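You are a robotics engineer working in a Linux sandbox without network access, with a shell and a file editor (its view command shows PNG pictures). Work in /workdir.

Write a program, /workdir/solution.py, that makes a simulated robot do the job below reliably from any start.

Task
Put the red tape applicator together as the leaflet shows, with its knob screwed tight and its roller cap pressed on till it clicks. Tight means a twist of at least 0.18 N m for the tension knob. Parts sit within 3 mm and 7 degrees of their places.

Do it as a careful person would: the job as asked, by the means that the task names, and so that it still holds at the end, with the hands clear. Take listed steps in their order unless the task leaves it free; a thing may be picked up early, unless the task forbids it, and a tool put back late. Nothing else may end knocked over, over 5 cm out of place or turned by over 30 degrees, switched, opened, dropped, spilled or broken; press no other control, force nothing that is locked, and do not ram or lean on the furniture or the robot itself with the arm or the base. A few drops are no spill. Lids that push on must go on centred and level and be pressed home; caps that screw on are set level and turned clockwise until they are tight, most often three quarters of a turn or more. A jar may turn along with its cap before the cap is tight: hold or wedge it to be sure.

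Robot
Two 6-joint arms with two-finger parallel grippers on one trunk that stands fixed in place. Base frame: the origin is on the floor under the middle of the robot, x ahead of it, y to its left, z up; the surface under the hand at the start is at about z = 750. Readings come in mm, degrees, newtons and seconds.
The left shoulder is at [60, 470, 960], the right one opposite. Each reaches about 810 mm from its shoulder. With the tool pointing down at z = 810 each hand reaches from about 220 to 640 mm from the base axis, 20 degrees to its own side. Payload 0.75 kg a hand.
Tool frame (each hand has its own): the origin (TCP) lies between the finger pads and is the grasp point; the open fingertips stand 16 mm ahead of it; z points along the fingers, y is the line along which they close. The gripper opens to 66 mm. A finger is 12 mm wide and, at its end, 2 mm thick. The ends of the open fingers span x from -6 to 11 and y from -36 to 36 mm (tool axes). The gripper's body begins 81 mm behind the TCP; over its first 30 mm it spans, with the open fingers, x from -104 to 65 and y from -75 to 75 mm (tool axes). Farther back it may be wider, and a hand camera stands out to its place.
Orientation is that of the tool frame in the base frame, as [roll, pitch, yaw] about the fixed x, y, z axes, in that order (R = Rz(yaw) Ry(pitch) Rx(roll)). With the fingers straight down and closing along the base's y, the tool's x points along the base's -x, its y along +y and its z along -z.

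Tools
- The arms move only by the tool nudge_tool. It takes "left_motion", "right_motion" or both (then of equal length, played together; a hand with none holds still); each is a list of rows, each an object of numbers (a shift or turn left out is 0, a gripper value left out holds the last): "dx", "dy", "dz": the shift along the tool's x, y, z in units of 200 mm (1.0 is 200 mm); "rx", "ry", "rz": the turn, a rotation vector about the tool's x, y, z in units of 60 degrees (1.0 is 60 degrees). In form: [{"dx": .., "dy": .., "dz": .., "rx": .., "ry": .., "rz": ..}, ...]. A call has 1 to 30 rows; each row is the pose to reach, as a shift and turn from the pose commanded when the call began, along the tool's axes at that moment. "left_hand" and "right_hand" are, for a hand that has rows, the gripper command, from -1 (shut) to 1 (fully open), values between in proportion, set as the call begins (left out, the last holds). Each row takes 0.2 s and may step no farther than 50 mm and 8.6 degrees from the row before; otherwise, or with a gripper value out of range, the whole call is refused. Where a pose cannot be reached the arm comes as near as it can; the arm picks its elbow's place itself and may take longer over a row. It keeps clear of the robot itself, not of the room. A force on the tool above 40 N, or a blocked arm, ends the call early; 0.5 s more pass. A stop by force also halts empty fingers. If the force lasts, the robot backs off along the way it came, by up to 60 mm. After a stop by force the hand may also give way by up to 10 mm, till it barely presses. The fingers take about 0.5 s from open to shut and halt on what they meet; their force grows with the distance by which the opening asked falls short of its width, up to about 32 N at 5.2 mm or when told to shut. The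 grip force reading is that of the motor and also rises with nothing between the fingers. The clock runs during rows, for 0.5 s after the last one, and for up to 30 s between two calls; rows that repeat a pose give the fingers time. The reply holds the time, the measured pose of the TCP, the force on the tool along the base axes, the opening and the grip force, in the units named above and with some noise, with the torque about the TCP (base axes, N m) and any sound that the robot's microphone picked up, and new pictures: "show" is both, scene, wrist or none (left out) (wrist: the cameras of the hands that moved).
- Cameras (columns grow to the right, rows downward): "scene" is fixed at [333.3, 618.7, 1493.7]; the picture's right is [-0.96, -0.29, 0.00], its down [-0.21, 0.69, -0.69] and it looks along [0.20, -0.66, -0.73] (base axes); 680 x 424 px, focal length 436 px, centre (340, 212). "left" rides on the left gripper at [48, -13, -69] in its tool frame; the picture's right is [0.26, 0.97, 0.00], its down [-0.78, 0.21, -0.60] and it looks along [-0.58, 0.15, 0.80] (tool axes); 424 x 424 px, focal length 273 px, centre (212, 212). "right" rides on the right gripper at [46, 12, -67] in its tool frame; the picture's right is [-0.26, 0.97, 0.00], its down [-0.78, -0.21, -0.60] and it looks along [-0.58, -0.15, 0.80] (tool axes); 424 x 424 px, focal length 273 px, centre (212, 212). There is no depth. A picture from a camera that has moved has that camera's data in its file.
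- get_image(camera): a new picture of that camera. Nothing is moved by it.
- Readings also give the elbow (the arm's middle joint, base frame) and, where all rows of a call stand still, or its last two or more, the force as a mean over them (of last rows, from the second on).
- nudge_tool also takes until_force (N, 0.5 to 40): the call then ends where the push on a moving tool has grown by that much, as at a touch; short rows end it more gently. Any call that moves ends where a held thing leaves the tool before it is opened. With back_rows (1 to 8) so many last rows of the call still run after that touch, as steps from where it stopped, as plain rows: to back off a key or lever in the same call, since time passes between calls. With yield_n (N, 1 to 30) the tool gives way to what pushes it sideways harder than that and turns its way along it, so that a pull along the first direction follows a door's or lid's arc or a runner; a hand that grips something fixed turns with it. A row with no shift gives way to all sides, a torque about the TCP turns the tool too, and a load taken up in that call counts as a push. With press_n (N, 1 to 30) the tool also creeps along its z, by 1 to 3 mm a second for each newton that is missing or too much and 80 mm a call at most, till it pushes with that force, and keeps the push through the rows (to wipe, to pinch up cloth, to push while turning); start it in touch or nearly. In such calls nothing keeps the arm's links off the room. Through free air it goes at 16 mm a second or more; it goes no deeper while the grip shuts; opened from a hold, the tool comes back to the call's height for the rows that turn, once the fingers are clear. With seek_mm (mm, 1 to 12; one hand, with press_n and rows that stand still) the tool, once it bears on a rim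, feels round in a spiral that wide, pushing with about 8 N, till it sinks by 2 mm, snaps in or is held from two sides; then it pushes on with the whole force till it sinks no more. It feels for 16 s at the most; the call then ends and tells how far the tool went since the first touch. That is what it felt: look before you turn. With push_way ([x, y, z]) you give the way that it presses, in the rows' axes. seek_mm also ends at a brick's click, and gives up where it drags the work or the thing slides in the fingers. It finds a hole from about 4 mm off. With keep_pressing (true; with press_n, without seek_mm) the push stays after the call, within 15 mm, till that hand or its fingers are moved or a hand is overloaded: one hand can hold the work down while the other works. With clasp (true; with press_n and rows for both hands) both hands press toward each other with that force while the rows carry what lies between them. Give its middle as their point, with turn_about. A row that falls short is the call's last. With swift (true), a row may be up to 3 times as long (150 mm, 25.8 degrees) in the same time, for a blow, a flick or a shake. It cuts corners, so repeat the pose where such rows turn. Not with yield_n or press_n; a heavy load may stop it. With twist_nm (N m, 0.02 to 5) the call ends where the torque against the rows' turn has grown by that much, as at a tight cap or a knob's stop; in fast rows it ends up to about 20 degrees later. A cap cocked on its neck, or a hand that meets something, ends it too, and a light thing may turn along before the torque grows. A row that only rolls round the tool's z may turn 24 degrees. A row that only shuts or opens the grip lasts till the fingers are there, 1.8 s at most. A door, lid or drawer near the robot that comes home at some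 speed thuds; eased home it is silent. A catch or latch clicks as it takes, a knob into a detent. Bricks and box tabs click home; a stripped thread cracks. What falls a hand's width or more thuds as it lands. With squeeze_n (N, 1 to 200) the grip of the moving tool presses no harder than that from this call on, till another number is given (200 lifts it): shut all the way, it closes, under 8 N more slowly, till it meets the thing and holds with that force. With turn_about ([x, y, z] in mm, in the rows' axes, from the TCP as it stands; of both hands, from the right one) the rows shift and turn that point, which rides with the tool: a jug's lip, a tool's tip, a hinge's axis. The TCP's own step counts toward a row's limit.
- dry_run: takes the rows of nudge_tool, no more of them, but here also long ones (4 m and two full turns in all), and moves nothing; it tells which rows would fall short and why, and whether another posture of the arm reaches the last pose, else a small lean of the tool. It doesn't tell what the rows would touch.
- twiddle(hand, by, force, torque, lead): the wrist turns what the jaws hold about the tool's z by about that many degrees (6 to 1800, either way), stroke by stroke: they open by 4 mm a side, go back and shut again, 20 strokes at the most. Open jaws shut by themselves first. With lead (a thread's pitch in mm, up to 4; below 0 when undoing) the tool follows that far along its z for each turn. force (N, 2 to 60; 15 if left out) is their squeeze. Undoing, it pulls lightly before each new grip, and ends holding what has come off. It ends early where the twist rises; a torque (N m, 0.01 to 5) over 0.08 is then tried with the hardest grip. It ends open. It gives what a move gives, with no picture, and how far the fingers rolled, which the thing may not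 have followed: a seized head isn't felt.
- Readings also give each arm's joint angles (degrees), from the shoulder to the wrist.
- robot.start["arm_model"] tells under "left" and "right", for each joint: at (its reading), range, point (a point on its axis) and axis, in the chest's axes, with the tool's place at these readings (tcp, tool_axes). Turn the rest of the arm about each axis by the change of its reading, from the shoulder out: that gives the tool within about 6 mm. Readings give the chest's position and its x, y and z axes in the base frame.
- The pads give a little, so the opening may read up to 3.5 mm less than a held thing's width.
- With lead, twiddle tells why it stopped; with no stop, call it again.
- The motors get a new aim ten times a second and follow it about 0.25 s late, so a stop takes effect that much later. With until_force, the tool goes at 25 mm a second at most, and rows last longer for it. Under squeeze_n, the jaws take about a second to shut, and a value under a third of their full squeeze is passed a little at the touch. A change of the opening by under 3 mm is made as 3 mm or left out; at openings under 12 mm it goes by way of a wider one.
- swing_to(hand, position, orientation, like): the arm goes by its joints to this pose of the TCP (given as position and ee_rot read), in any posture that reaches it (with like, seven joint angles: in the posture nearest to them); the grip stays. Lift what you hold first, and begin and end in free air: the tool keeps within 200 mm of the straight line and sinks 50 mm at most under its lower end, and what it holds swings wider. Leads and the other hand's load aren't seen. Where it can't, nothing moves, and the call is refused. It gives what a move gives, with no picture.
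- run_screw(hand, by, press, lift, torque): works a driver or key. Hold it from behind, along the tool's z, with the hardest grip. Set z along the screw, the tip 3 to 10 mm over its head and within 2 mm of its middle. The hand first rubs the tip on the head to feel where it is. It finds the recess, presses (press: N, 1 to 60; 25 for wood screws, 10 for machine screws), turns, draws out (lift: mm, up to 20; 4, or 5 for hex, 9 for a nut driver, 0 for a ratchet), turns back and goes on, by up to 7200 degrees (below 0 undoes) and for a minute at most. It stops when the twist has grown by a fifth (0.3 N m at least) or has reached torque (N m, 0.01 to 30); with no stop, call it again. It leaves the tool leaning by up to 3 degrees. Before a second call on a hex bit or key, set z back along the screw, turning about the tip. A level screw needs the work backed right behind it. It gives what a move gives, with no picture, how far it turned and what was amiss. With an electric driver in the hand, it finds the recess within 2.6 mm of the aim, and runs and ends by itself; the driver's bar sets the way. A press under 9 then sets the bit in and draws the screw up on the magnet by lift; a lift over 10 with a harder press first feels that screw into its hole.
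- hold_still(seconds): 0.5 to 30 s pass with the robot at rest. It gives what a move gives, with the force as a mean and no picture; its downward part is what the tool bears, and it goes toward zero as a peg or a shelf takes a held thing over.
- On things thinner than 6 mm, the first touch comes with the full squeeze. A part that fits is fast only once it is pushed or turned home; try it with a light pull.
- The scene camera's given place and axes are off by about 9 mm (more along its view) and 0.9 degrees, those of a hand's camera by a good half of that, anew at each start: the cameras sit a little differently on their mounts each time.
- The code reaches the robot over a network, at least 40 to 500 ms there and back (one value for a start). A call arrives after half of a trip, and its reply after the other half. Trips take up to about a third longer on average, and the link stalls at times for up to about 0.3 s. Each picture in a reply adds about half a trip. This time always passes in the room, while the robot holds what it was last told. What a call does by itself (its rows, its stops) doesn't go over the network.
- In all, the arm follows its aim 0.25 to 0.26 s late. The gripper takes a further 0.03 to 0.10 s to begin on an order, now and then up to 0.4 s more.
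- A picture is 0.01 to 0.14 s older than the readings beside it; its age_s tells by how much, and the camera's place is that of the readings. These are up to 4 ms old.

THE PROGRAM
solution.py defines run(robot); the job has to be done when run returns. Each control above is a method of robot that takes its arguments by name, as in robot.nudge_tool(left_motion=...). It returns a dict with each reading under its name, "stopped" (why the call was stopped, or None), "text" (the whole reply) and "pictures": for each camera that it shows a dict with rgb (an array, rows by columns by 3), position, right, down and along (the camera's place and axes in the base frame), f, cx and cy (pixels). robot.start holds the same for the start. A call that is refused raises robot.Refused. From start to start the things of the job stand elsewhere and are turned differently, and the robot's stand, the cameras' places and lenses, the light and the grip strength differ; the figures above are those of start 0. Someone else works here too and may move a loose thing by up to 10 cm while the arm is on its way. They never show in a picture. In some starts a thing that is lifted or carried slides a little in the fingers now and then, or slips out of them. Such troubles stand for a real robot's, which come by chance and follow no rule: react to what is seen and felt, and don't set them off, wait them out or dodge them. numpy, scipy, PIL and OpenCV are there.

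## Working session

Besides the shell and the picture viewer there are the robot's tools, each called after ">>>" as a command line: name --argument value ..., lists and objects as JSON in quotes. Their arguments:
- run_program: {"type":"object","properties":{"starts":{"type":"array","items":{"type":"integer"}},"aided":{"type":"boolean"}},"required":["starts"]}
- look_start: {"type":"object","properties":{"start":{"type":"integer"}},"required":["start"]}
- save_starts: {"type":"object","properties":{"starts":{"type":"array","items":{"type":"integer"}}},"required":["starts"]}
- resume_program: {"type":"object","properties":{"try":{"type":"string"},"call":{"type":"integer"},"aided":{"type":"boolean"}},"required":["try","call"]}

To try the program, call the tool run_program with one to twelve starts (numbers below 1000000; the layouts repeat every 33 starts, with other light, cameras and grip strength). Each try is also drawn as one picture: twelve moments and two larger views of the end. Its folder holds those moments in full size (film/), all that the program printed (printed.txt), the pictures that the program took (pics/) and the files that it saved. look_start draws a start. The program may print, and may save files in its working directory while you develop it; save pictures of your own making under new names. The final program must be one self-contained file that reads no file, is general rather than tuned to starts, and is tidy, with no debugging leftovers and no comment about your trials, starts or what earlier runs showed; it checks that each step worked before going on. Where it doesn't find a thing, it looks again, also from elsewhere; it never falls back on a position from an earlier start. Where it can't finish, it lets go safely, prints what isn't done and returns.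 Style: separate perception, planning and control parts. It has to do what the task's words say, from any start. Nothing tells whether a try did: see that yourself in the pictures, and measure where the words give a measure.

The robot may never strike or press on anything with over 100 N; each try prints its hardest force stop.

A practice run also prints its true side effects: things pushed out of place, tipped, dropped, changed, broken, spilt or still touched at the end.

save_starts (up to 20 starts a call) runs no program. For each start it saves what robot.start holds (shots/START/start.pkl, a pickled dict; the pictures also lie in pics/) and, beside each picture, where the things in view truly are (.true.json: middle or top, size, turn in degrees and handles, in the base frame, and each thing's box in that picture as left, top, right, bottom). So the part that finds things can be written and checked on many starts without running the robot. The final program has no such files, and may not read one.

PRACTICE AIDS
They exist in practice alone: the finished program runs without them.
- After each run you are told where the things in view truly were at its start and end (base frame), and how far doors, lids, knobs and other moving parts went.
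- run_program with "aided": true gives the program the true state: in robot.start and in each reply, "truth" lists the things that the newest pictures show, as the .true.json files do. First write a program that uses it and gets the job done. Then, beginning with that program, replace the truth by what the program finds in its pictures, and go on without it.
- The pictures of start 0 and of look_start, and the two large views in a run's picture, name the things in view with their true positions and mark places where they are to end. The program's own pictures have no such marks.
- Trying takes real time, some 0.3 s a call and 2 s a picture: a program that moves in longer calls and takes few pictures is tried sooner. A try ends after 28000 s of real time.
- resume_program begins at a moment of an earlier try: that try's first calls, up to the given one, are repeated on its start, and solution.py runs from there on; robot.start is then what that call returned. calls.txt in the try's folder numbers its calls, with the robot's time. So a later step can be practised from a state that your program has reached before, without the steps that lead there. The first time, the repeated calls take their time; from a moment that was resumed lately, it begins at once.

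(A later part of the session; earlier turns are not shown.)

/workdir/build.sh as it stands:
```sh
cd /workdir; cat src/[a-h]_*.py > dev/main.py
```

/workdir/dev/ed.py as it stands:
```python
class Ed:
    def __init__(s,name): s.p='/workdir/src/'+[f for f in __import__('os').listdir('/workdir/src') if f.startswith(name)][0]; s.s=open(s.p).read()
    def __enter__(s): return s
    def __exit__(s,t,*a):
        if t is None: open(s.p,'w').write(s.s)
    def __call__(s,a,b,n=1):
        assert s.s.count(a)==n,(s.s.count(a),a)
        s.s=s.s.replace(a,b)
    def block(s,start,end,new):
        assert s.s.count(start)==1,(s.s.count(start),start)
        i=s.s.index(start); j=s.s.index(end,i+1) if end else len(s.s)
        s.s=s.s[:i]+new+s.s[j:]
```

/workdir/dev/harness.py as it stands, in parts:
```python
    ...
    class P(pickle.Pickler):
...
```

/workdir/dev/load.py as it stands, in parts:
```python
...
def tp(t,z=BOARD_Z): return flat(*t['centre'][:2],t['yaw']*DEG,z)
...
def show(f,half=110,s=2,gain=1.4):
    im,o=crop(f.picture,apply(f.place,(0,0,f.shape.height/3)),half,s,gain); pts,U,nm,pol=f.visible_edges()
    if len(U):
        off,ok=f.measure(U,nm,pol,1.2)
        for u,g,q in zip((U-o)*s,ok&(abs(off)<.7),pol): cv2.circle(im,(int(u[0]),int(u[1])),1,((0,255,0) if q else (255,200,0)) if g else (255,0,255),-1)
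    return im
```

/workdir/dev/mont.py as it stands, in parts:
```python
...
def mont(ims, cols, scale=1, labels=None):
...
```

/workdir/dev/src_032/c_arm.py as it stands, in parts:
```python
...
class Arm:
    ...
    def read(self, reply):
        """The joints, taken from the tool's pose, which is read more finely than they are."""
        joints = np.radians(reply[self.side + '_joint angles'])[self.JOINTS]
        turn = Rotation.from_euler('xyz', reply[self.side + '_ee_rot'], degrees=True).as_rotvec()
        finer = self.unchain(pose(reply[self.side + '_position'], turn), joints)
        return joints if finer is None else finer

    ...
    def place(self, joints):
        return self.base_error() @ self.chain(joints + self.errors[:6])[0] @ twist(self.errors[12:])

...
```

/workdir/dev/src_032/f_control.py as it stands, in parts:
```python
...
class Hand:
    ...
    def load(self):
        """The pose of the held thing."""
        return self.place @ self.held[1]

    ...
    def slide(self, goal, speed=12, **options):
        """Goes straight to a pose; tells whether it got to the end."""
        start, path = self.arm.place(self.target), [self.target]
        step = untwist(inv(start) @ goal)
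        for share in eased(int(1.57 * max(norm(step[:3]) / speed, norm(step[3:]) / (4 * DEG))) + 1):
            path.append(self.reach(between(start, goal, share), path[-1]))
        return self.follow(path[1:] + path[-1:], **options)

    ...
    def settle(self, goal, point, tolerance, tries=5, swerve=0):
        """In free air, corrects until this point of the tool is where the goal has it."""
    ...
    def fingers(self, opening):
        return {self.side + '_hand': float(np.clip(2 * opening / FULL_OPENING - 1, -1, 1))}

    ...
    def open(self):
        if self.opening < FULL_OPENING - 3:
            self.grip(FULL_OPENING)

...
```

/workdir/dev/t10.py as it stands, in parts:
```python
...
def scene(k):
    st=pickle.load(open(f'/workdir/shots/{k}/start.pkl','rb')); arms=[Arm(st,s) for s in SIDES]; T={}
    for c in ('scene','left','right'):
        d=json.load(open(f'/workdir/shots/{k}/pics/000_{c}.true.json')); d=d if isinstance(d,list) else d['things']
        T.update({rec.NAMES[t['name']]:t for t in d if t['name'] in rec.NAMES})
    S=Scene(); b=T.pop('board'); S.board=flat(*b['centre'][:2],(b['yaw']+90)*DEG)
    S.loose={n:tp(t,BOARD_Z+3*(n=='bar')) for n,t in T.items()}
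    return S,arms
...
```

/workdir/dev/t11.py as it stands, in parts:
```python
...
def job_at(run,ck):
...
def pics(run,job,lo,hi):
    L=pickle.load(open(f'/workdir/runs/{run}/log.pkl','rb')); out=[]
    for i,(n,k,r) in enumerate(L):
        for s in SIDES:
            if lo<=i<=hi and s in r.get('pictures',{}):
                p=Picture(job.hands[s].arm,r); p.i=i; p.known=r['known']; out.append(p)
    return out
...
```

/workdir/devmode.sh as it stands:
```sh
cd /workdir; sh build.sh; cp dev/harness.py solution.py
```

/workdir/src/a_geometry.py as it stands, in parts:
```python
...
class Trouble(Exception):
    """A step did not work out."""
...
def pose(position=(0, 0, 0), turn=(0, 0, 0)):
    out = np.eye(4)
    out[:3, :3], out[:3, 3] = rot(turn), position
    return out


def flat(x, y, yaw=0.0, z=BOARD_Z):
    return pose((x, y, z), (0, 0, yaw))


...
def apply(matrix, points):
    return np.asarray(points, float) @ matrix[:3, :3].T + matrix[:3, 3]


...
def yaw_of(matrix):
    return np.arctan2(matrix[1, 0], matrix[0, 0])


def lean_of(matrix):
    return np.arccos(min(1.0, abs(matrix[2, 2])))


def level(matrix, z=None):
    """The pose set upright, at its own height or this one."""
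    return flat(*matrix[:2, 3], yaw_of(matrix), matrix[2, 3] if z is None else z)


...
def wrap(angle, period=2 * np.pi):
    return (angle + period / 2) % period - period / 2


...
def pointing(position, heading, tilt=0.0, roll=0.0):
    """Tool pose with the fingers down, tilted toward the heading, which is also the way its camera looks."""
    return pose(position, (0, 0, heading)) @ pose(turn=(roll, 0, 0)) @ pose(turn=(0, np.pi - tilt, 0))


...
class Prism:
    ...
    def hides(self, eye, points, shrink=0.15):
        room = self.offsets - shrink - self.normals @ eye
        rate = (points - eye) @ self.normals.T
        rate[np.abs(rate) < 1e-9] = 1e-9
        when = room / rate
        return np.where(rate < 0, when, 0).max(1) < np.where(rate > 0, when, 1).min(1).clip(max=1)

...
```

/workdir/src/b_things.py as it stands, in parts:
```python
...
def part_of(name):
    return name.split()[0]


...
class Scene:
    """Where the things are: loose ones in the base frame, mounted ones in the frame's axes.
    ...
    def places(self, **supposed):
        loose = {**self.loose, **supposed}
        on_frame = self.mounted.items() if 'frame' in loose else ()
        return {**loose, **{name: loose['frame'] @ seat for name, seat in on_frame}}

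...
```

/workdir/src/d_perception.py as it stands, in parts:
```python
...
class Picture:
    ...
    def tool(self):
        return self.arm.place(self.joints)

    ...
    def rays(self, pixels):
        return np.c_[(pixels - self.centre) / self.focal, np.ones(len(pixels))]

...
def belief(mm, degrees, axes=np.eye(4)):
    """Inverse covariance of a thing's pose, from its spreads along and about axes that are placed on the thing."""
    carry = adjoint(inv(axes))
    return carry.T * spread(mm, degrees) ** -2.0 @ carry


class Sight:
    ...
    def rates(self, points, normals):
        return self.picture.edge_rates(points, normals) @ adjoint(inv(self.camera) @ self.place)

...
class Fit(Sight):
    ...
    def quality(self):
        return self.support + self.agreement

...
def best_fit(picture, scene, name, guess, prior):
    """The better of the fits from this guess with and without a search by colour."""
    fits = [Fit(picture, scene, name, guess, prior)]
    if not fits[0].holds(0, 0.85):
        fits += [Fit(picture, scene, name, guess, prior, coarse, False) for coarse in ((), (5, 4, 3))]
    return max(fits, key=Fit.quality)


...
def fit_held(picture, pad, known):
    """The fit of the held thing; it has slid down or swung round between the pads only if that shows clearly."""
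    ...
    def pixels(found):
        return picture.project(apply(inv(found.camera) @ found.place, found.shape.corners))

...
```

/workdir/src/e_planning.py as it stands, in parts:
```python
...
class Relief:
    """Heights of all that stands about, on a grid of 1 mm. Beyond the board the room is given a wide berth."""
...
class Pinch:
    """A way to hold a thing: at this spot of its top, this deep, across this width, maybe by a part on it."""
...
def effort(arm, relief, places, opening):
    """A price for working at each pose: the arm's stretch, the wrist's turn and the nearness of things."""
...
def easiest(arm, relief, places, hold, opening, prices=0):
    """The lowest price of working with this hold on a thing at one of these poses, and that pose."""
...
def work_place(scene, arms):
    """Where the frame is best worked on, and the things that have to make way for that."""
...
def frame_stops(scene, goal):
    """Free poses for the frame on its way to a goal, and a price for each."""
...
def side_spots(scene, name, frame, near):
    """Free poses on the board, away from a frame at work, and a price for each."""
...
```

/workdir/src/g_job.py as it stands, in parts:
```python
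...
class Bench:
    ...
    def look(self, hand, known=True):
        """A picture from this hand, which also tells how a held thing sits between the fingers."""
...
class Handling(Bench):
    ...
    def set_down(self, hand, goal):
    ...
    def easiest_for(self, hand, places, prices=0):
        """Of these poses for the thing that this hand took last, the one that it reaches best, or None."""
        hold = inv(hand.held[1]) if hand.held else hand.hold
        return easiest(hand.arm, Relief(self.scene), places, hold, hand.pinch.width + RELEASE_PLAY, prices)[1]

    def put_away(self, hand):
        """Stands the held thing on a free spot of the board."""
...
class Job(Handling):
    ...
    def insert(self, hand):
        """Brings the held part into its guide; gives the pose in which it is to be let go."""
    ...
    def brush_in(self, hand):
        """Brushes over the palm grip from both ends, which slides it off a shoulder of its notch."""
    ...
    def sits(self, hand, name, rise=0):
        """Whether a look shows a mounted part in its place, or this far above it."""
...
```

```bash
cd /workdir && ls runs/046_start67/fit_42* runs/046_start66/fit_5[0-3]*; cat > dev/t59.py <<'EOF'
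from t11 import *
# RUN CK then calls: whole wrist pictures, brightened
main.log=lambda *a:None
run=sys.argv[1]; job=job_at(run,int(sys.argv[2])); want=list(map(int,sys.argv[3:]))
ims=[np.clip(p.raw[100:424,50:374,::-1]*1.4,0,255).astype(np.uint8) for p in pics(run,job,0,9999) if p.i in want]
cv2.imwrite('/workdir/v/a.jpg',mont([cv2.resize(i,None,fx=1.3,fy=1.3,interpolation=cv2.INTER_CUBIC) for i in ims],3))
EOF
cd dev; python3 t59.py 046_start67 420 416 420 422; cp ../v/a.jpg ../v/b.jpg; python3 t59.py 046_start71 476 476 484 488 497 499 508
```

```text
runs/046_start66/fit_503_frame.jpg
runs/046_start66/fit_518_frame.jpg
runs/046_start66/fit_533_bar.jpg
runs/046_start66/fit_533_frame.jpg
runs/046_start66/fit_535_grip.jpg
runs/046_start67/fit_422_frame.jpg
```

View /workdir/v/b.jpg

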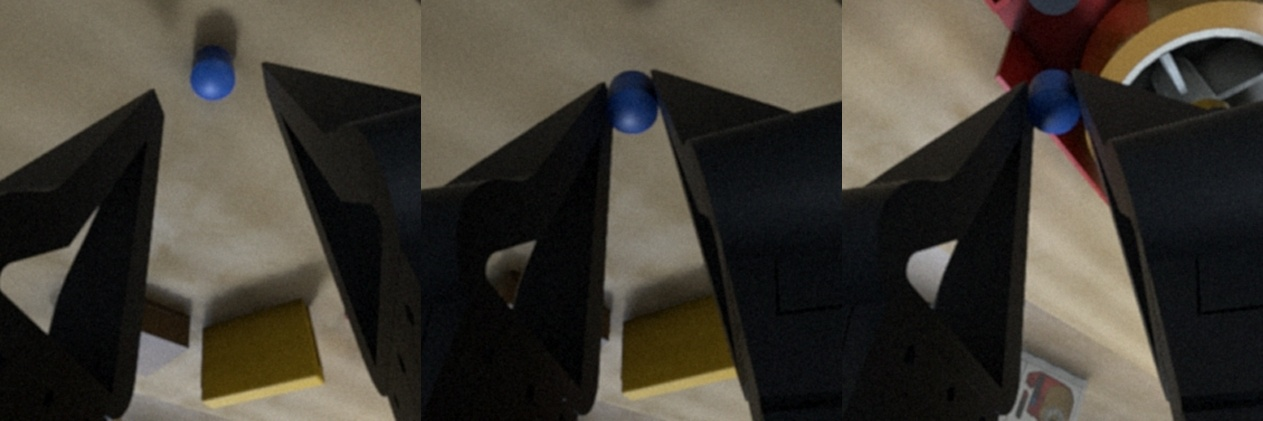

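View /workdir/v/a.jpg

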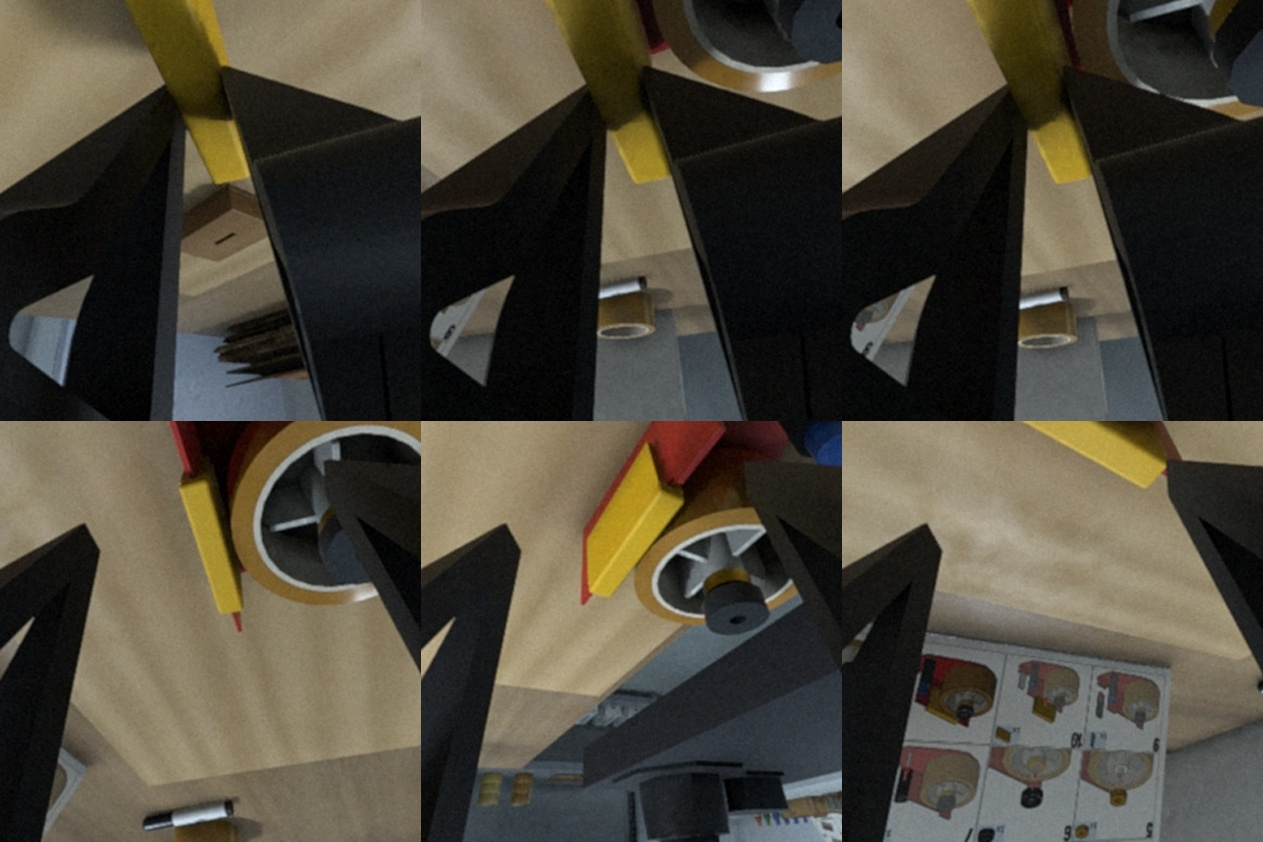

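```bash
cd /workdir && cat dev/rep.py | head -20; python3 dev/rep.py 046_start71 484 485 486 487 489 490 491 492 | cut -c1-260; cat > dev/t60.py <<'EOF'
from t11 import *
main.log=lambda *a:None
job=job_at('046_start67',420); h=job.hands['right']
for p in pics('046_start67',job,420,422):
    p.held=h.held; axes=inv(h.held[1])@pose(h.pinch.pad)
    f=Fit(p, Scene(), 'cap', p.tool() @ h.held[1], belief(0.15, (0.4, 0.2, 0.4), axes), (), False)
    g=fit_held(p,h.pinch.pad,True)
    print(f.count,f.support,f.agreement,g.quality())
    ims=globals().setdefault('ims',[]); ims+= [show(f,25,8,1.5),show(g,25,8,1.5)]
cv2.imwrite('/workdir/v/a.jpg',mont(ims,4))
EOF
cd dev; python3 t60.py; cd ..; grep -h "in hand" runs/0{26,27,29,32,46}*/out.txt | awk '{gsub(/[][]/,""); if ($5>8||$5<-8) print}' | head -20
```

```text
import pickle,sys,numpy as np
L=pickle.load(open(f'/workdir/runs/{sys.argv[1]}/log.pkl','rb'))
for i in map(int,sys.argv[2:]):
    n,k,r=L[i]; print(i,n,{a:(len(b) if isinstance(b,list) else b) for a,b in k.items()}); print(r['text'][:int(__import__('os').environ.get('N',900))])
484 nudge_tool {'right_motion': 1, 'show': 'wrist'}
t: 1157.0
left_position: [286.5, 415.8, 1010.7]
left_ee_rot: [179.9, -0.1, 179.4]
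left_wrist_force: [-0.6, -0.2, -0.2]
left_mean force: [0.32, 0.21, -0.41]
left_torque: [0.02, 0.01, -0.03]
left_gripper_width: 65.6
left_grasp_force: 0.1
left_joint angles: [13.5, -23.0, 0.0, 122.4, -0.1, 80.8, 12.9]
left_elbow: [-0.9, 485.2, 1259.0]
right_position: [381.2, 27.9, 863.4]
right_ee_rot: [-177.1, 9.5, -92.9]
right_wrist_force: [-5.1, -6.4, 1.6]
right_mean force: [-5.16, -6.37, 1.65]
right_torque: [-0.06, -0.02, -0.07]
right_gripper_width: 12.2
right_grasp_force: 32.7
right_joint angles: [56.4, 48.5, 0.0, 51.9, 2.5, 70.0, -31.2]
right_elbow: [205.9, -250.0, 1113.9]
right joints allow a turn about the tool's z of: [200.0, -140.0]
chest position: [-0.1, 0.0, 960.0]
chest axes: [[1.0, 0.0, 0.0], [0.0, 1.0, 0.0], [0.0, 0.0, 1.0]]
485 nudge_tool {'right_motion': 10}
t: 1160.2
left_position: [286.5, 415.8, 1010.7]
left_ee_rot: [179.9, -0.1, 179.4]
left_wrist_force: [0.2, 0.3, -1.1]
left_torque: [0.01, 0.03, -0.01]
left_gripper_width: 65.6
left_grasp_force: 0.0
left_joint angles: [13.5, -23.0, 0.0, 122.4, -0.1, 80.8, 12.9]
left_elbow: [-0.9, 485.2, 1259.0]
right_position: [381.7, 28.9, 860.6]
right_ee_rot: [-177.2, 9.9, -92.6]
right_wrist_force: [1.1, 2.8, 3.5]
right_torque: [-0.15, -0.04, -0.06]
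right_gripper_width: 12.2
right_grasp_force: 33.5
right_joint angles: [56.3, 48.7, 0.0, 52.1, 2.8, 69.4, -31.7]
right_elbow: [207.0, -250.0, 1112.9]
right joints allow a turn about the tool's z of: [200.0, -140.0]
chest position: [-0.1, 0.0, 960.0]
chest axes: [[1.0, 0.0, 0.0], [0.0, 1.0, 0.0], [0.0, 0.0, 1.0]]
486 nudge_tool {'right_motion': 10}
t: 1162.9
left_position: [286.5, 415.8, 1010.7]
left_ee_rot: [179.9, -0.1, 179.4]
left_wrist_force: [-0.7, -0.2, 0.0]
left_torque: [-0.01, -0.02, 0.01]
left_gripper_width: 65.6
left_grasp_force: 0.1
left_joint angles: [13.5, -23.0, 0.0, 122.4, -0.1, 80.8, 12.9]
left_elbow: [-0.9, 485.2, 1259.0]
right_position: [379.7, 27.6, 857.1]
right_ee_rot: [-177.3, 10.0, -92.7]
right_wrist_force: [0.0, 1.5, 3.3]
right_torque: [-0.14, 0.03, -0.07]
right_gripper_width: 12.2
right_grasp_force: 33.1
right_joint angles: [56.3, 48.1, 0.0, 53.8, 3.0, 68.1, -31.6]
right_elbow: [206.1, -251.0, 1116.0]
right joints allow a turn about the tool's z of: [200.0, -140.0]
chest position: [-0.1, 0.0, 960.0]
chest axes: [[1.0, 0.0, 0.0], [0.0, 1.0, 0.0], [0.0, 0.0, 1.0]]
487 nudge_tool {'right_motion': 8}
t: 1165.3
left_position: [286.5, 415.8, 1010.7]
left_ee_rot: [179.9, -0.1, 179.4]
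left_wrist_force: [0.7, -0.7, -0.5]
left_torque: [0.0, 0.03, 0.02]
left_gripper_width: 65.6
left_grasp_force: 0.0
left_joint angles: [13.5, -23.0, 0.0, 122.4, -0.1, 80.8, 12.9]
left_elbow: [-0.9, 485.2, 1259.0]
right_position: [379.0, 27.1, 845.6]
right_ee_rot: [-177.4, 10.1, -92.8]
right_wrist_force: [0.5, 2.6, 2.8]
right_torque: [-0.12, 0.1, -0.05]
right_gripper_width: 12.2
right_grasp_force: 33.7
right_joint angles: [56.3, 48.7, 0.0, 55.1, 3.1, 66.3, -31.7]
right_elbow: [207.0, -250.0, 1113.2]
right joints allow a turn about the tool's z of: [200.0, -140.0]
chest position: [-0.1, 0.0, 960.0]
chest axes: [[1.0, 0.0, 0.0], [0.0, 1.0, 0.0], [0.0, 0.0, 1.0]]
489 nudge_tool {'right_motion': 2}
t: 1167.4
left_position: [286.5, 415.8, 1010.7]
left_ee_rot: [179.9, -0.1, 179.4]
left_wrist_force: [-0.7, -0.3, 0.0]
left_torque: [0.01, 0.02, -0.02]
left_gripper_width: 65.6
left_grasp_force: 0.0
left_joint angles: [13.5, -23.0, 0.0, 122.4, -0.1, 80.8, 12.9]
left_elbow: [-0.9, 485.2, 1259.0]
right_position: [378.8, 25.0, 844.4]
right_ee_rot: [-177.5, 9.5, -92.8]
right_wrist_force: [2.1, 4.1, -2.7]
right_torque: [-0.01, 0.08, -0.04]
right_gripper_width: 12.2
right_grasp_force: 33.0
right_joint angles: [56.3, 48.7, 0.0, 55.1, 3.0, 66.8, -31.7]
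right_elbow: [207.0, -250.0, 1113.2]
right joints allow a turn about the tool's z of: [200.0, -140.0]
chest position: [-0.1, 0.0, 960.0]
chest axes: [[1.0, 0.0, 0.0], [0.0, 1.0, 0.0], [0.0, 0.0, 1.0]]
490 nudge_tool {'right_motion': 5}
t: 1169.1
left_position: [286.5, 415.8, 1010.7]
left_ee_rot: [179.9, -0.1, 179.4]
left_wrist_force: [-0.4, 0.5, 0.0]
left_torque: [0.01, -0.03, 0.01]
left_gripper_width: 65.6
left_grasp_force: 0.0
left_joint angles: [13.5, -23.0, 0.0, 122.4, -0.1, 80.8, 12.9]
left_elbow: [-0.9, 485.2, 1259.0]
right_position: [378.7, 26.7, 828.2]
right_ee_rot: [-177.4, 9.8, -92.5]
right_wrist_force: [-3.8, -4.0, 2.0]
right_torque: [-0.09, 0.14, -0.08]
right_gripper_width: 12.2
right_grasp_force: 33.5
right_joint angles: [56.3, 50.0, 0.0, 55.9, 3.1, 64.4, -32.1]
right_elbow: [208.9, -246.9, 1107.0]
right joints allow a turn about the tool's z of: [200.0, -140.0]
chest position: [-0.1, 0.0, 960.0]
chest axes: [[1.0, 0.0, 0.0], [0.0, 1.0, 0.0], [0.0, 0.0, 1.0]]
491 nudge_tool {'right_motion': 10}
t: 1171.8
left_position: [286.5, 415.8, 1010.7]
left_ee_rot: [179.9, -0.1, 179.4]
left_wrist_force: [0.0, 0.4, 0.0]
left_torque: [0.0, -0.02, -0.03]
left_gripper_width: 65.6
left_grasp_force: 0.0
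left_joint angles: [13.5, -23.0, 0.0, 122.4, -0.1, 80.8, 12.9]
left_elbow: [-0.9, 485.2, 1259.0]
right_position: [379.3, 25.9, 828.3]
right_ee_rot: [-177.2, 9.4, -92.4]
right_wrist_force: [-4.8, -7.2, 2.6]
right_torque: [-0.16, 0.04, -0.08]
right_gripper_width: 12.2
right_grasp_force: 33.0
right_joint angles: [56.4, 50.1, 0.0, 55.7, 2.7, 64.7, -32.0]
right_elbow: [208.0, -245.9, 1107.1]
right joints allow a turn about the tool's z of: [200.0, -140.0]
chest position: [-0.1, 0.0, 960.0]
chest axes: [[1.0, 0.0, 0.0], [0.0, 1.0, 0.0], [0.0, 0.0, 1.0]]
492 nudge_tool {'right_motion': 10}
t: 1174.6
left_position: [286.5, 415.8, 1010.7]
left_ee_rot: [179.9, -0.1, 179.4]
left_wrist_force: [1.0, -0.5, -0.2]
left_torque: [-0.01, 0.0, -0.04]
left_gripper_width: 65.6
left_grasp_force: 0.1
left_joint angles: [13.5, -23.0, 0.0, 122.4, -0.1, 80.8, 12.9]
left_elbow: [-0.9, 485.2, 1259.0]
right_position: [378.7, 30.9, 832.4]
right_ee_rot: [-177.2, 9.6, -92.3]
right_wrist_force: [-4.4, -5.5, 1.6]
right_torque: [-0.05, 0.01, -0.11]
right_gripper_width: 12.2
right_grasp_force: 33.3
right_joint angles: [56.7, 50.7, 0.0, 53.8, 2.8, 66.0, -31.8]
right_elbow: [207.9, -245.0, 1104.2]
right joints allow a turn about the tool's z of: [200.0, -140.0]
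chest position: [-0.1, 0.0, 960.0]
chest axes: [[1.0, 0.0, 0.0], [0.0, 1.0, 0.0], [0.0, 0.0, 1.0]]
34 0.9988687782805429 0.9705882352941176 1.9694570135746605
34 0.3257918552036199 0.47058823529411764 1.6296296296296298
58   in hand 0.1 -79.7 -0.1 -50.6 0.2 -79.5 68 0.53 0.47 7.20
56   in hand 0.5 10.6 4.2 14.6 -2.1 3.9 447 0.96 0.87 7.20
422   in hand 0.1 -68.4 -0.0 -5.2 0.3 -4.8 36 0.88 0.75 13.80
256   in hand 0.1 9.0 0.1 1.1 -0.1 -0.3 120 0.87 0.92 24.20
```

View /workdir/v/a.jpg

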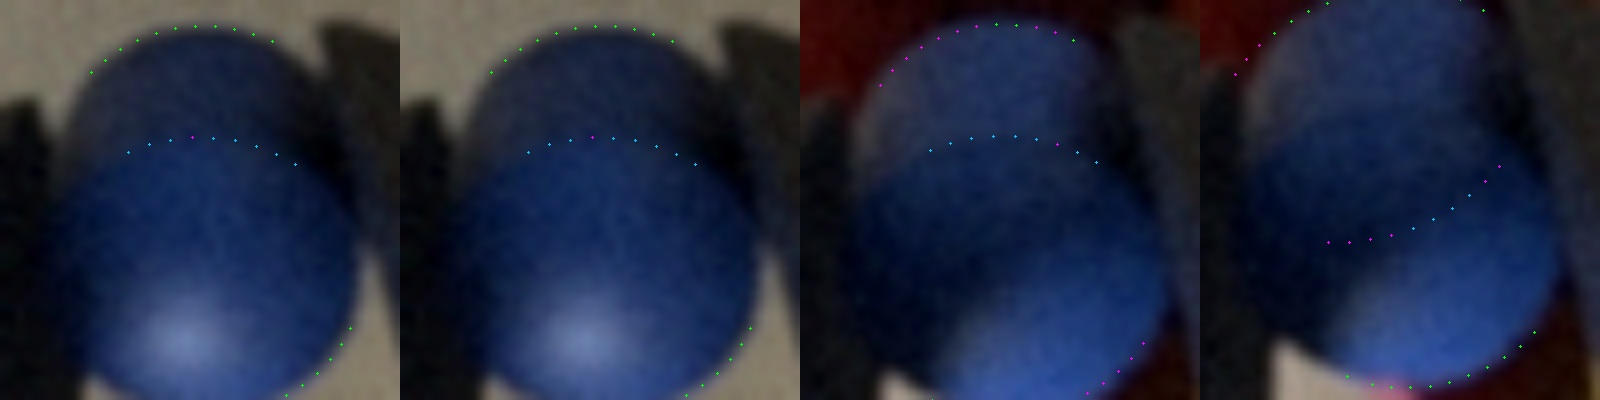

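```bash
cd /workdir && cat > dev/t61.py <<'EOF'
import glob,re,sys,os
for d in sorted(sum([glob.glob(f'/workdir/runs/{p}*') for p in sys.argv[1:]],[])):
    L=open(d+'/out.txt').read().splitlines(); name=None; out=[]; first=False
    for i,l in enumerate(L):
        w=l.replace('[',' ').replace(']',' ').split()
        if len(w)>2 and w[1]=='take': name=w[2]
        if len(w)>1 and w[1]=='gripped': first=True
        if ' in hand ' in l:
            r=list(map(float,w[3:6])); t=list(map(float,w[6:9]))
            if (abs(t[2])>2.2 or abs(r[1])>4) and name!='frame':
                nxt=L[i+1].split()
                out.append(f"{name}@{w[0]}{'F' if nxt[1]=='feel' else 'P' if first else ''} x{t[0]:.0f} z{t[2]:.1f} r{r[1]:.0f} q{float(w[10])+float(w[11]):.2f}")
            first=False
    if out: print(os.path.basename(d)[:3]+d[-2:],' | '.join(out))
EOF
python3 dev/t61.py 029 032 046
```

```text
02929 knob@297F x2 z-0.5 r8 q1.77 | bar@534P x1 z-2.5 r1 q1.68
02930 hub@140P x0 z7.4 r-0 q1.63 | tape@191 x1 z10.1 r1 q1.95
03221 bar@526F x-1 z-3.3 r-0 q1.79
03225 cap@606 x1 z-2.3 r0 q1.95
03228 grip@597 x1 z4.8 r-1 q1.74
03231 grip@516 x1 z4.6 r1 q1.44
03232 cap@552 x1 z-2.3 r0 q1.89
04666 bar@513F x-1 z-5.7 r-0 q1.56 | bar@522 x1 z3.3 r1 q2.00 | bar@526F x-0 z-2.9 r-0 q1.90
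04667 cap@422 x-5 z-4.8 r-68 q1.63
04668 collar@256F x1 z-0.3 r9 q1.79 | knob@303F x2 z-1.1 r6 q1.13
04670 bar@402 x-0 z-2.5 r-0 q1.84 | grip@435 x1 z2.9 r0 q1.70
04671 knob@240 x-0 z3.1 r1 q1.79
04672 bar@480F x-1 z-3.6 r-0 q1.83
04674 hub@223F x4 z-1.5 r6 q1.75
04675 ring@119 x-0 z4.4 r1 q1.93
04676 ring@98 x-0 z2.9 r-0 q1.79
04677 knob@276F x-0 z3.4 r-0 q1.82 | grip@487 x1 z4.4 r0 q1.54
```

```bash
cd /workdir && cat > /tmp/e.py <<'EOF'
import sys; sys.path.insert(0,'/workdir/dev')
from ed import Ed
with Ed('d') as r:
    r('''    """The fit of the held thing; it has slid down or swung round between the pads only if that shows clearly."""''',
      '''    """The fit of the held thing; it has slid between the pads, or the heavy frame has swung, only if that is clear."""''')
    r('''    for good, least, options in ((1.55, 0, product((0, 4, 8, -4), (0, 7, -7))),
                                 (1, 1.3, product((0, 7, -7), range(-90, 91, 9)))):
''','''    slides, swings = product((0, 4, 8, -4), (0, 7, -7)), product((0, 7, -7), range(-90, 91, 9))
    for good, least, options in [(1.55, 0, slides)] + [(1, 1.3, swings)] * big:
''')
with Ed('e') as r:
    r('''def raised(arm''','''def brush_stroke(scene, arms, end):
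    """The arm and its first and last pose for brushing inward over one end of the mounted palm grip, or None."""
    relief, tips, options = Relief(scene), Pinch(SHAPES['grip'].height + 2, 0, 0), []
    grip = scene.places()['grip']
    starts = np.array([grip @ flat(50 * end, 0, yaw * DEG, 0) for yaw in range(0, 360, 15)])
    inward = pose(-22 * end * grip[:3, 0])
    for arm, tilt in product(arms, (0, 14, 28)):
        hold = tips.hold(tilt * DEG)
        price, start = easiest(arm, relief, starts, hold, 0, effort(arm, relief, inward @ starts @ hold, 0))
        if start is not None:
            options.append((price + tilt / 7, (arm, start @ hold, inward @ start @ hold)))
    return min(options, key=lambda option: option[0], default=(0, None))[1]


def raised(arm''')
with Ed('g') as r:
    r('''    def search(self, name):''','''    def lose(self, name, place):
        """Notes that a thing was let fall about here, so that it may rest in any way."""
        self.missing[name] = place
        self.dropped |= {part_of(name)} & set(SEATS)

    def search(self, name):''')
    r('''        if hand.held[0] in FALLEN:
            self.missing[hand.held[0]] = hand.load()
''','''        if lean_of(goal) > 5 * DEG:
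            self.lose(hand.held[0], hand.load())
''')
    r('''                self.missing[hand.held[0]] = hand.load()
                self.dropped |= {part_of(hand.held[0])} & set(SEATS)
''','''                self.lose(hand.held[0], hand.load())
''')
    r.block('''    def put_away(self, hand):''','''    def bring_frame''','''    def put_away(self, hand):
        """Stands the held thing on a free spot of the board, or else lays it down as it hangs in the fingers."""
        name, held = hand.held
        if name == 'frame':
            spots, prices = frame_stops(self.scene, work_place(self.scene, self.arms)[0])
        elif name == 'holder':
            spots, prices = level(hand.load(), BOARD_Z)[None], 0
        else:
            spots, prices = side_spots(self.scene, name, self.scene.loose['frame'], hand.place[:2, 3])
        spot = self.easiest_for(hand, spots, prices)
        if spot is None:
            hanging = pointing((0, 0, 0), 0) @ held
            corners = apply(hanging, SHAPES[name].corners)
            hanging = pose((*-corners.mean(0)[:2], -corners[:, 2].min())) @ hanging
            spot = self.easiest_for(hand, spots @ hanging, prices)
        if spot is None:
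            raise Trouble(f'there is no room for the {name}')
        self.set_down(self.use(hand.arm), spot)

''')
    r('''        hand.slide(up(-push) @ entry @ inv(hand.held[1]), 3)
        self.look(hand)
''','''        hand.slide(up(-push) @ entry @ inv(hand.held[1]), 3)
        if hand.held[0] != 'bar':  # Its end would be hidden in the socket.
            self.look(hand)
''')
    r('''                felt = (hand.load() - frame @ mouth)[:3, 3] * (1, 1, 0) * (name != 'grip')
                return pose(felt) @ frame @ seat
''','''                felt = (inv(frame) @ hand.load() - mouth)[:3, 3] * (name != 'grip', 1, 0)
                return frame @ pose(felt) @ seat
''')
    r("            hand.settle(goal @ inv(held), held[:3, 3], 1.0, 2)\n","            hand.settle(goal @ inv(held), held[:3, 3], 0.8, 6)\n")
    r.block('''    def brush_in(self, hand):''','''    def sits(''','''    def brush_in(self):
        """Brushes over the palm grip from both ends with shut fingers, which slides it off a shoulder of its notch."""
        for arm, first, last in filter(None, (brush_stroke(self.scene, self.arms, end) for end in (1, -1))):
            hand = self.use(arm)
            log('  brush', arm.side, first[:3, 3], lean_of(first) / DEG)  #D
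            hand.grip(0)
            self.go(hand, first)
            hand.settle(first, TIP, 0.7)
            hand.slide(last, 3)
            hand.slide(raised(arm, last, last[2, 3] + 40))
            hand.open()

''')
    r('''        if self.sits(hand, name):
            return
        log('  sits', False)  #D
        if name == 'grip':
            self.brush_in(hand)
            if self.sits(hand, name):
                return
''','''        if self.sits(hand, name):
            return
        log('  sits', False)  #D
        for _ in range(2 * (name == 'grip')):
            self.brush_in()
            if self.sits(self.use(hand.arm), name):
                return
''')
EOF
python3 /tmp/e.py && sh devmode.sh; echo "046_start71 510 one" > resume.txt
```

```text
(no output)
```

>>> resume_program --try "046_start71" --call 510 --aided true

```text
start 71: the program ran to its end; ended at 1316 s after 31 calls; force stops 0; side effects: none; picture: runs/047_start71/film.png
truly, at the start (base frame, mm): applicator frame middle [506.0, -49.0, 799.0], turned 92.0 degrees; brake ring middle [492.0, 246.0, 762.0], turned -42.0 degrees; tape hub middle [461.0, 129.0, 784.0], turned 61.0 degrees; parcel tape middle [309.0, 328.0, 782.0], turned -161.0 degrees; pressure collar middle [410.0, 37.0, 762.0], turned 165.0 degrees; press roller middle [297.0, -231.0, 785.0], turned 60.0 degrees; tear bar middle [463.0, -255.0, 792.0], turned -90.0 degrees; palm grip middle [340.0, -129.0, 779.0], turned -34.0 degrees; tension knob middle [265.0, 209.0, 766.0], turned 51.0 degrees; roller cap middle [410.0, -150.0, 765.0], turned -156.0 degrees; applicator board middle [405.0, -20.0, 754.0], turned -90.0 degrees; slotted holder middle [465.0, -255.0, 768.0], turned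 -90.0 degrees
truly, at the end (base frame, mm): applicator frame middle [326.0, 10.0, 799.0], turned -92.0 degrees; brake ring middle [314.0, 36.0, 765.0], turned -72.0 degrees; tape hub middle [315.0, 36.0, 795.0], turned 88.0 degrees; parcel tape middle [316.0, 36.0, 796.0], turned 179.0 degrees; pressure collar middle [315.0, 37.0, 826.0], turned 133.0 degrees; press roller middle [334.0, -48.0, 788.0], turned 77.0 degrees; tear bar middle [363.0, -62.0, 791.0], turned -92.0 degrees; palm grip middle [376.0, 30.0, 801.0], turned 88.0 degrees; tension knob middle [315.0, 36.0, 838.0], turned 41.0 degrees; roller cap middle [334.0, -48.0, 822.0], turned -138.0 degrees; applicator board middle [406.0, -20.0, 754.0], turned -90.0 degrees; marker pen middle [555.0, 475.0, 759.0], turned 7.0 degrees; slotted holder middle [466.0, -255.0, 768.0], turned -90.0 degrees; new tape roll middle [555.0, 565.0, 774.0], turned -90.0 degrees
truly, parts that move: flat cup carton first short base flap turns from 90 (shut) to 0 (open) degrees: 0.1 at the start, 0.1 to 0.1 on the way, 0.1 at the end; used tissue carton first short base flap turns from 90 (shut) to 0 (open) degrees: -8.8 at the start, -8.8 to -8.8 on the way, -8.8 at the end; used tissue carton second long base flap turns from 90 (shut) to 0 (open) degrees: -0 at the start, -0 to -0 on the way, -0 at the end; flat cup carton second long base flap turns from 90 (shut) to 0 (open) degrees: 0 at the start, 0 to 0 on the way, 0 at the end; flat biscuit carton first short base flap turns from 90 (shut) to 0 (open) degrees: 0.1 at the start, 0.1 to 0.1 on the way, 0.1 at the end; used tissue carton first long base flap turns from 90 (shut) to 0 (open) degrees: -9.8 at the start, -9.8 to -9.8 on the way, -9.8 at the end; flat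 sock carton first long base flap turns from 90 (shut) to 0 (open) degrees: 0 at the start, 0 to 0 on the way, 0 at the end; flat biscuit carton first long base flap turns from 90 (shut) to 0 (open) degrees: 0 at the start, 0 to 0 on the way, 0 at the end
```

```bash
cd /workdir && cut -c1-170 $(ls -d runs/* | tail -1)/out.txt | head -40
```

```text
512 MOUNT grip
514   seen frame ([329.8 15.8 757.6] -91.68 96 0.94 0.93) T[326 10 758 y-92 t0]
514   after [4.6 0.8 1.6 3.7 -2.3 -1.3] 110 0.84 0.83 T[376 34 780 y88 t5] T[326 10 758 y-92 t0]
516   seen frame ([329.5 15.4 757.5] -91.57 160 0.94 0.93) T[326 10 758 y-92 t0]
516   after [4.5 1.5 2.3 4.5 -2.7 -1.0] 140 0.76 0.76 T[376 34 780 y88 t5] T[326 10 758 y-92 t0]
518   seen frame ([328.3 15.7 757.7] -91.77 117 0.86 0.86) T[326 10 758 y-92 t0]
518   after [-0.7 -1.4 -3.0 1.9 -3.8 -0.6] 155 0.61 0.69 T[376 34 780 y88 t5] T[326 10 758 y-92 t0]
518   sits False
519   brush left [383.2 82.5 839.7] 0.00
522    settle [-0.2 0.8 -1.7]
523    settle [-2.0 -0.9 0.8]
524    settle [-0.1 -0.0 -0.2]
527   brush left [377.4 -14.6 841.4] 14.00
530    settle [-0.5 0.6 -1.5]
531    settle [1.1 -0.7 0.3]
532    settle [1.1 -1.0 0.7]
533    settle [0.2 1.2 0.1]
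534    settle [-0.5 -1.1 0.2]
541   seen frame ([329.9 15.9 757.5] -91.63 103 0.92 0.92) T[326 10 758 y-92 t0]
541   after [0.3 1.4 0.1 3.0 -0.8 0.7] 108 0.83 0.89 T[376 30 780 y88 t0] T[326 10 758 y-92 t0]
541 end t 1315.50
```

```bash
cd /workdir && for s in 66 71 69; do echo == $s; grep -E " tight | turn " runs/046_start$s/out.txt | awk '{ if ($2=="turn") printf "\nturn %s %s:", $3,$5; else printf " %s", $4 }' | tail -2; echo; python3 dev/rep.py 046_start$s 380 | grep grasp_force | tr '\n' ' '; done; echo; grep -E "search|seen frame|frame to|take" runs/046_start67/out.txt | head -8 | cut -c1-150;  grep -E "search|seen|frame to|take|set down" runs/046_start74/out.txt | head -24 | cut -c1-150
```

```text
== 66
turn 5.05 0.11:
turn 5.71 -0.44: 0.25 0.26 0.31 0.14 0.33 0.31 0.28 0.23
left_grasp_force: 27.5 right_grasp_force: 20.9 == 71
turn 5.05 0.10:
turn 5.71 -0.37: 0.20 0.37 0.32 0.30 0.25
left_grasp_force: 0.1 right_grasp_force: 33.2 == 69
turn 5.05 0.13:
turn 5.71 -0.23: 0.24 0.22 0.28 0.31 0.36 0.42
left_grasp_force: 0.0 right_grasp_force: 33.2 
47 frame to [320.0 20.0] -90.00 ()
47  take frame left tilt 21.00 price 5.10 [478.3 52.4 758.0]
49   seen frame ([477.4 52.6 758.6] 64.28 524 0.77 0.80) T[482 56 758 y64 t0]
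73   search frame [320.6 18.7 758.0] None T[324 21 758 y-90 t0]
75   search frame [322.0 60.7 758.0] None T[324 21 758 y-90 t0]
78   search frame [320.6 -99.3 758.0] None T[324 21 758 y-90 t0]
81   search frame [482.0 59.3 758.0] (frame [319.3 16.4 754.8] -90.63 None) T[324 21 758 y-90 t0]
100  take ring left tilt 0.00 price 0.15 [472.6 320.0 758.0]
44 frame to [390.0 10.0] -105.00 (ring hub knob)
44  take ring left tilt 7.00 price 2.76 [451.7 39.0 758.0]
46   seen ring ([451.8 39.9 758.1] 0.79 129 0.99 0.98) T[450 44 758 y-47 t0]
60   set down [1.5 0.8 -0.0]
65  take hub right tilt 7.00 price 25.75 [460.5 -53.2 758.0]
67   seen hub None T[445 -136 758 y112 t0]
69   search hub [460.5 -53.2 758.0] (hub [445.8 -139.3 758.6] 21.24 None) T[445 -136 758 y112 t0]
69  take hub right tilt 0.00 price 24.51 [445.8 -139.3 758.0]
71   seen hub ([445.2 -139.7 758.2] 21.15 450 0.92 0.95) T[445 -136 758 y112 t0]
83   set down [0.3 1.2 0.2]
87  take knob left tilt 0.00 price 1.34 [379.4 79.7 758.0]
89   seen knob ([379.1 80.2 758.0] 21.17 151 0.99 0.93) T[377 83 758 y-69 t0]
103   set down [0.4 0.1 -0.3]
107  take frame right tilt 33.00 price 9.50 [617.8 -63.3 758.0]
109   seen frame ([617.4 -63.7 757.6] 60.37 413 0.82 0.83) T[617 -57 758 y61 t0]
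123   set down [0.5 1.2 -0.2]
127  take frame left tilt 14.00 price 6.35 [410.5 11.2 758.0]
129   seen frame ([410.4 11.3 758.1] 89.72 354 0.96 0.84) T[409 16 758 y90 t0]
146   set down [0.9 -2.5 -0.0]
151   search frame [390.9 7.5 758.0] (frame [390.3 8.0 757.7] -105.00 None) T[389 11 758 y-104 t0]
165  take ring left tilt 7.00 price 1.00 [481.5 280.8 758.0]
168   seen ring ([480.9 280.5 758.5] -29.75 131 0.98 0.98) T[477 285 758 y-27 t0]
179   seen frame ([390.2 9.3 758.1] -105.08 291 0.84 0.81) T[389 11 758 y-104 t0]
198   seen frame ([391.0 8.3 757.9] -104.96 461 0.88 0.85) T[390 10 758 y-104 t0]
```

```bash
cd /workdir && head -16 runs/046_start67/out.txt | cut -c1-120; cat > dev/t62.py <<'EOF'
from t11 import *
main.log=lambda *a:None
import glob
run='046_start67'; job=job_at(run,47) if os.path.exists(f'/workdir/runs/{run}/ck_47.pkl') else None
ims=[]
for p in pics(run,job,73,81):
    g=flat(320.6,18.7,-90*DEG)
    f=Fit(p, job.scene, 'frame', g, belief(6, 2), (12, 8, 6, 4, 3)); print(p.i,p.arm.side,f.count,f.support,f.agreement,f.place[:3,3],lean_of(f.place)/DEG)
    ims.append(show(f,110,2,1.4))
cv2.imwrite('/workdir/v/a.jpg',mont(ims,4))
EOF
ls runs/046_start67/ck_* | head -3; cd dev; python3 t62.py
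```

```text
28   cal right (401 0.93 0.79) 1
30   cal right (394 0.81 0.81) 1
33   cal right None 1
35   cal right (487 0.95 0.79) 1
40   cal left (443 0.92 0.83) 1
42   cal left (400 0.97 0.92) 1
45   cal left (484 0.88 0.73) 1
47   cal left (464 0.91 0.88) 1
47 ck run
47 MOUNT ring
47 frame to [320.0 20.0] -90.00 ()
47  take frame left tilt 21.00 price 5.10 [478.3 52.4 758.0]
49   seen frame ([477.4 52.6 758.6] 64.28 524 0.77 0.80) T[482 56 758 y64 t0]
53    settle [-1.4 -0.1 -0.8]
54    settle [0.2 0.1 0.1]
55   glance frame [-0.1 0.0 0.7] 229 1.00 1.00
runs/046_start67/ck_113.pkl
runs/046_start67/ck_134.pkl
runs/046_start67/ck_145.pkl
73 left 332 0.46437673772011123 0.5903614457831325 [318.89  18.69 758.73] 0.8449278033361802
75 left 302 0.5837327576744356 0.6556291390728477 [319.32  19.04 758.01] 0.7008888145267154
78 right 276 0.5266262217728345 0.5797101449275363 [318.74  17.23 761.76] 1.5421408366564073
81 left 150 0.9130516431924883 0.8266666666666667 [319.25  16.47 754.77] 0.573931315348053
```

View /workdir/v/a.jpg

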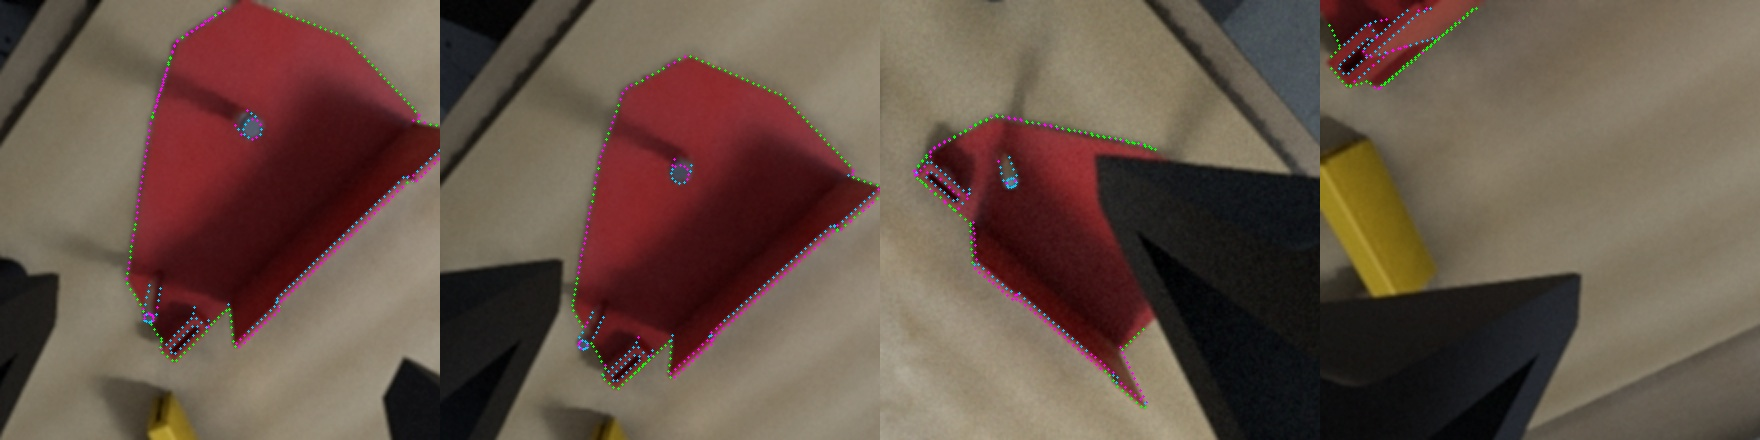

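```bash
cd /workdir && cat > /tmp/e.py <<'EOF'
import sys; sys.path.insert(0,'/workdir/dev')
from ed import Ed
with Ed('d') as r:
    r.block('''        beside = [apply(inv(seen), self.picture.rays(pixels + way * 0.7''','''    def rates(self''','''
        def on_thing(offset):
            far = apply(inv(seen), self.picture.rays(pixels + offset * normals) * 2000)
            return np.any([solid.hides(eye, far, 0) for solid in self.shape.solids], 0)

        ahead, behind = on_thing(0.7), on_thing(-0.7)
        # Inner edges of the frame's thin walls are lost in the blur of an outline close by.
        keep = ~(ahead & behind) | (on_thing(NEAR) & on_thing(-NEAR)) if self.name == 'frame' and NEAR else slice(None)
        return points[keep], pixels[keep], normals[keep], (ahead * 1.0 - behind)[keep]

''')
    r("class Sight:","NEAR = 0\n\n\nclass Sight:")
EOF
python3 /tmp/e.py; sh build.sh; cat > dev/t63.py <<'EOF'
from t11 import *
import glob,re
main.log=lambda *a:None
res={}
for run in sys.argv[1:]:
    O=open(f'/workdir/runs/{run}/out.txt').read().splitlines()
    cks=sorted(int(re.findall(r'ck_(\d+)',f)[0]) for f in glob.glob(f'/workdir/runs/{run}/ck_*'))
    calls=[(int(l.split()[0]),l.split()[1]) for l in O if re.search(r'(seen|search|glance) frame| cal ',l)]
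    last=job_at(run,cks[-1]); P={p.i:p for p in pics(run,last,0,9999)}
    E={}
    for i,kind in calls:
        if i not in P: continue
        p=P[i]; job=job_at(run,max([c for c in cks if c<i] or cks[:1])); sc=job.scene
        h=job.hands[p.arm.side]; t=p.known['frame']
        g=tp(t); g[:2,3]+=E.get('off',0)
        nxt=job_at(run,min([c for c in cks if c>=i] or cks[-1:]))
        if p.opening<60 and h.held: p.held=h.held
        elif p.opening<60: continue
        else: sc.mounted=nxt.scene.mounted if kind=='seen' else sc.mounted
        for near in (0,2.2,3,4):
            main.NEAR=near
            f=Fit(p,sc,'frame',g,belief(6,2),(12,8,6,4,3)); f=best_fit(p,sc,'frame',level(f.place,BOARD_Z),belief((3,3,1),(0.3,0.3,2)))
            if f.count>40: E.setdefault(near,[]).append(np.r_[(apply(f.place,(0,0,50))-apply(tp(t),(0,0,50))),wrap(yaw_of(f.place)-yaw_of(g))/DEG,f.support,f.agreement,f.count])
    for near in (0,2.2,3,4):
        e=np.array(E[near]); e[:,:4]-=np.median(e[:,:4],0); res.setdefault(near,[]).append(e)
for near,e in res.items():
    e=np.vstack(e); print(near,len(e),'mad',np.abs(e[:,:4]).mean(0),'sup/agr/count',e[:,4:].mean(0),'p10',np.percentile(e[:,4:6],10,axis=0),'fail',np.mean(e[:,4:6].min(1)<0.7).round(3))
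EOF
cd dev; (OMP_NUM_THREADS=1 python3 t63.py 046_start6{6,7,8,9} 046_start7{0,1} > /tmp/a.txt & OMP_NUM_THREADS=1 python3 t63.py 046_start7{2,3,4,5,6,7} > /tmp/b.txt; wait); cat /tmp/a.txt /tmp/b.txt
```

```text
0 247 mad [0.35 0.48 0.26 0.25] sup/agr/count [  0.9    0.86 314.7 ] p10 [0.78 0.76] fail 0.061
2.2 247 mad [0.37 0.48 0.29 0.25] sup/agr/count [  0.91   0.89 292.27] p10 [0.8  0.81] fail 0.049
3 247 mad [0.38 0.48 0.31 0.25] sup/agr/count [  0.91   0.89 277.93] p10 [0.82 0.81] fail 0.045
4 246 mad [0.4  0.49 0.31 0.26] sup/agr/count [  0.91   0.89 254.66] p10 [0.83 0.82] fail 0.028
0 257 mad [0.29 0.56 0.24 0.2 ] sup/agr/count [  0.92   0.87 306.37] p10 [0.84 0.77] fail 0.051
2.2 257 mad [0.3  0.57 0.25 0.21] sup/agr/count [  0.93   0.89 284.53] p10 [0.86 0.83] fail 0.027
3 257 mad [0.3  0.57 0.27 0.21] sup/agr/count [  0.93   0.9  271.23] p10 [0.86 0.84] fail 0.027
4 257 mad [0.3  0.57 0.29 0.21] sup/agr/count [  0.93   0.9  248.44] p10 [0.86 0.83] fail 0.027
```

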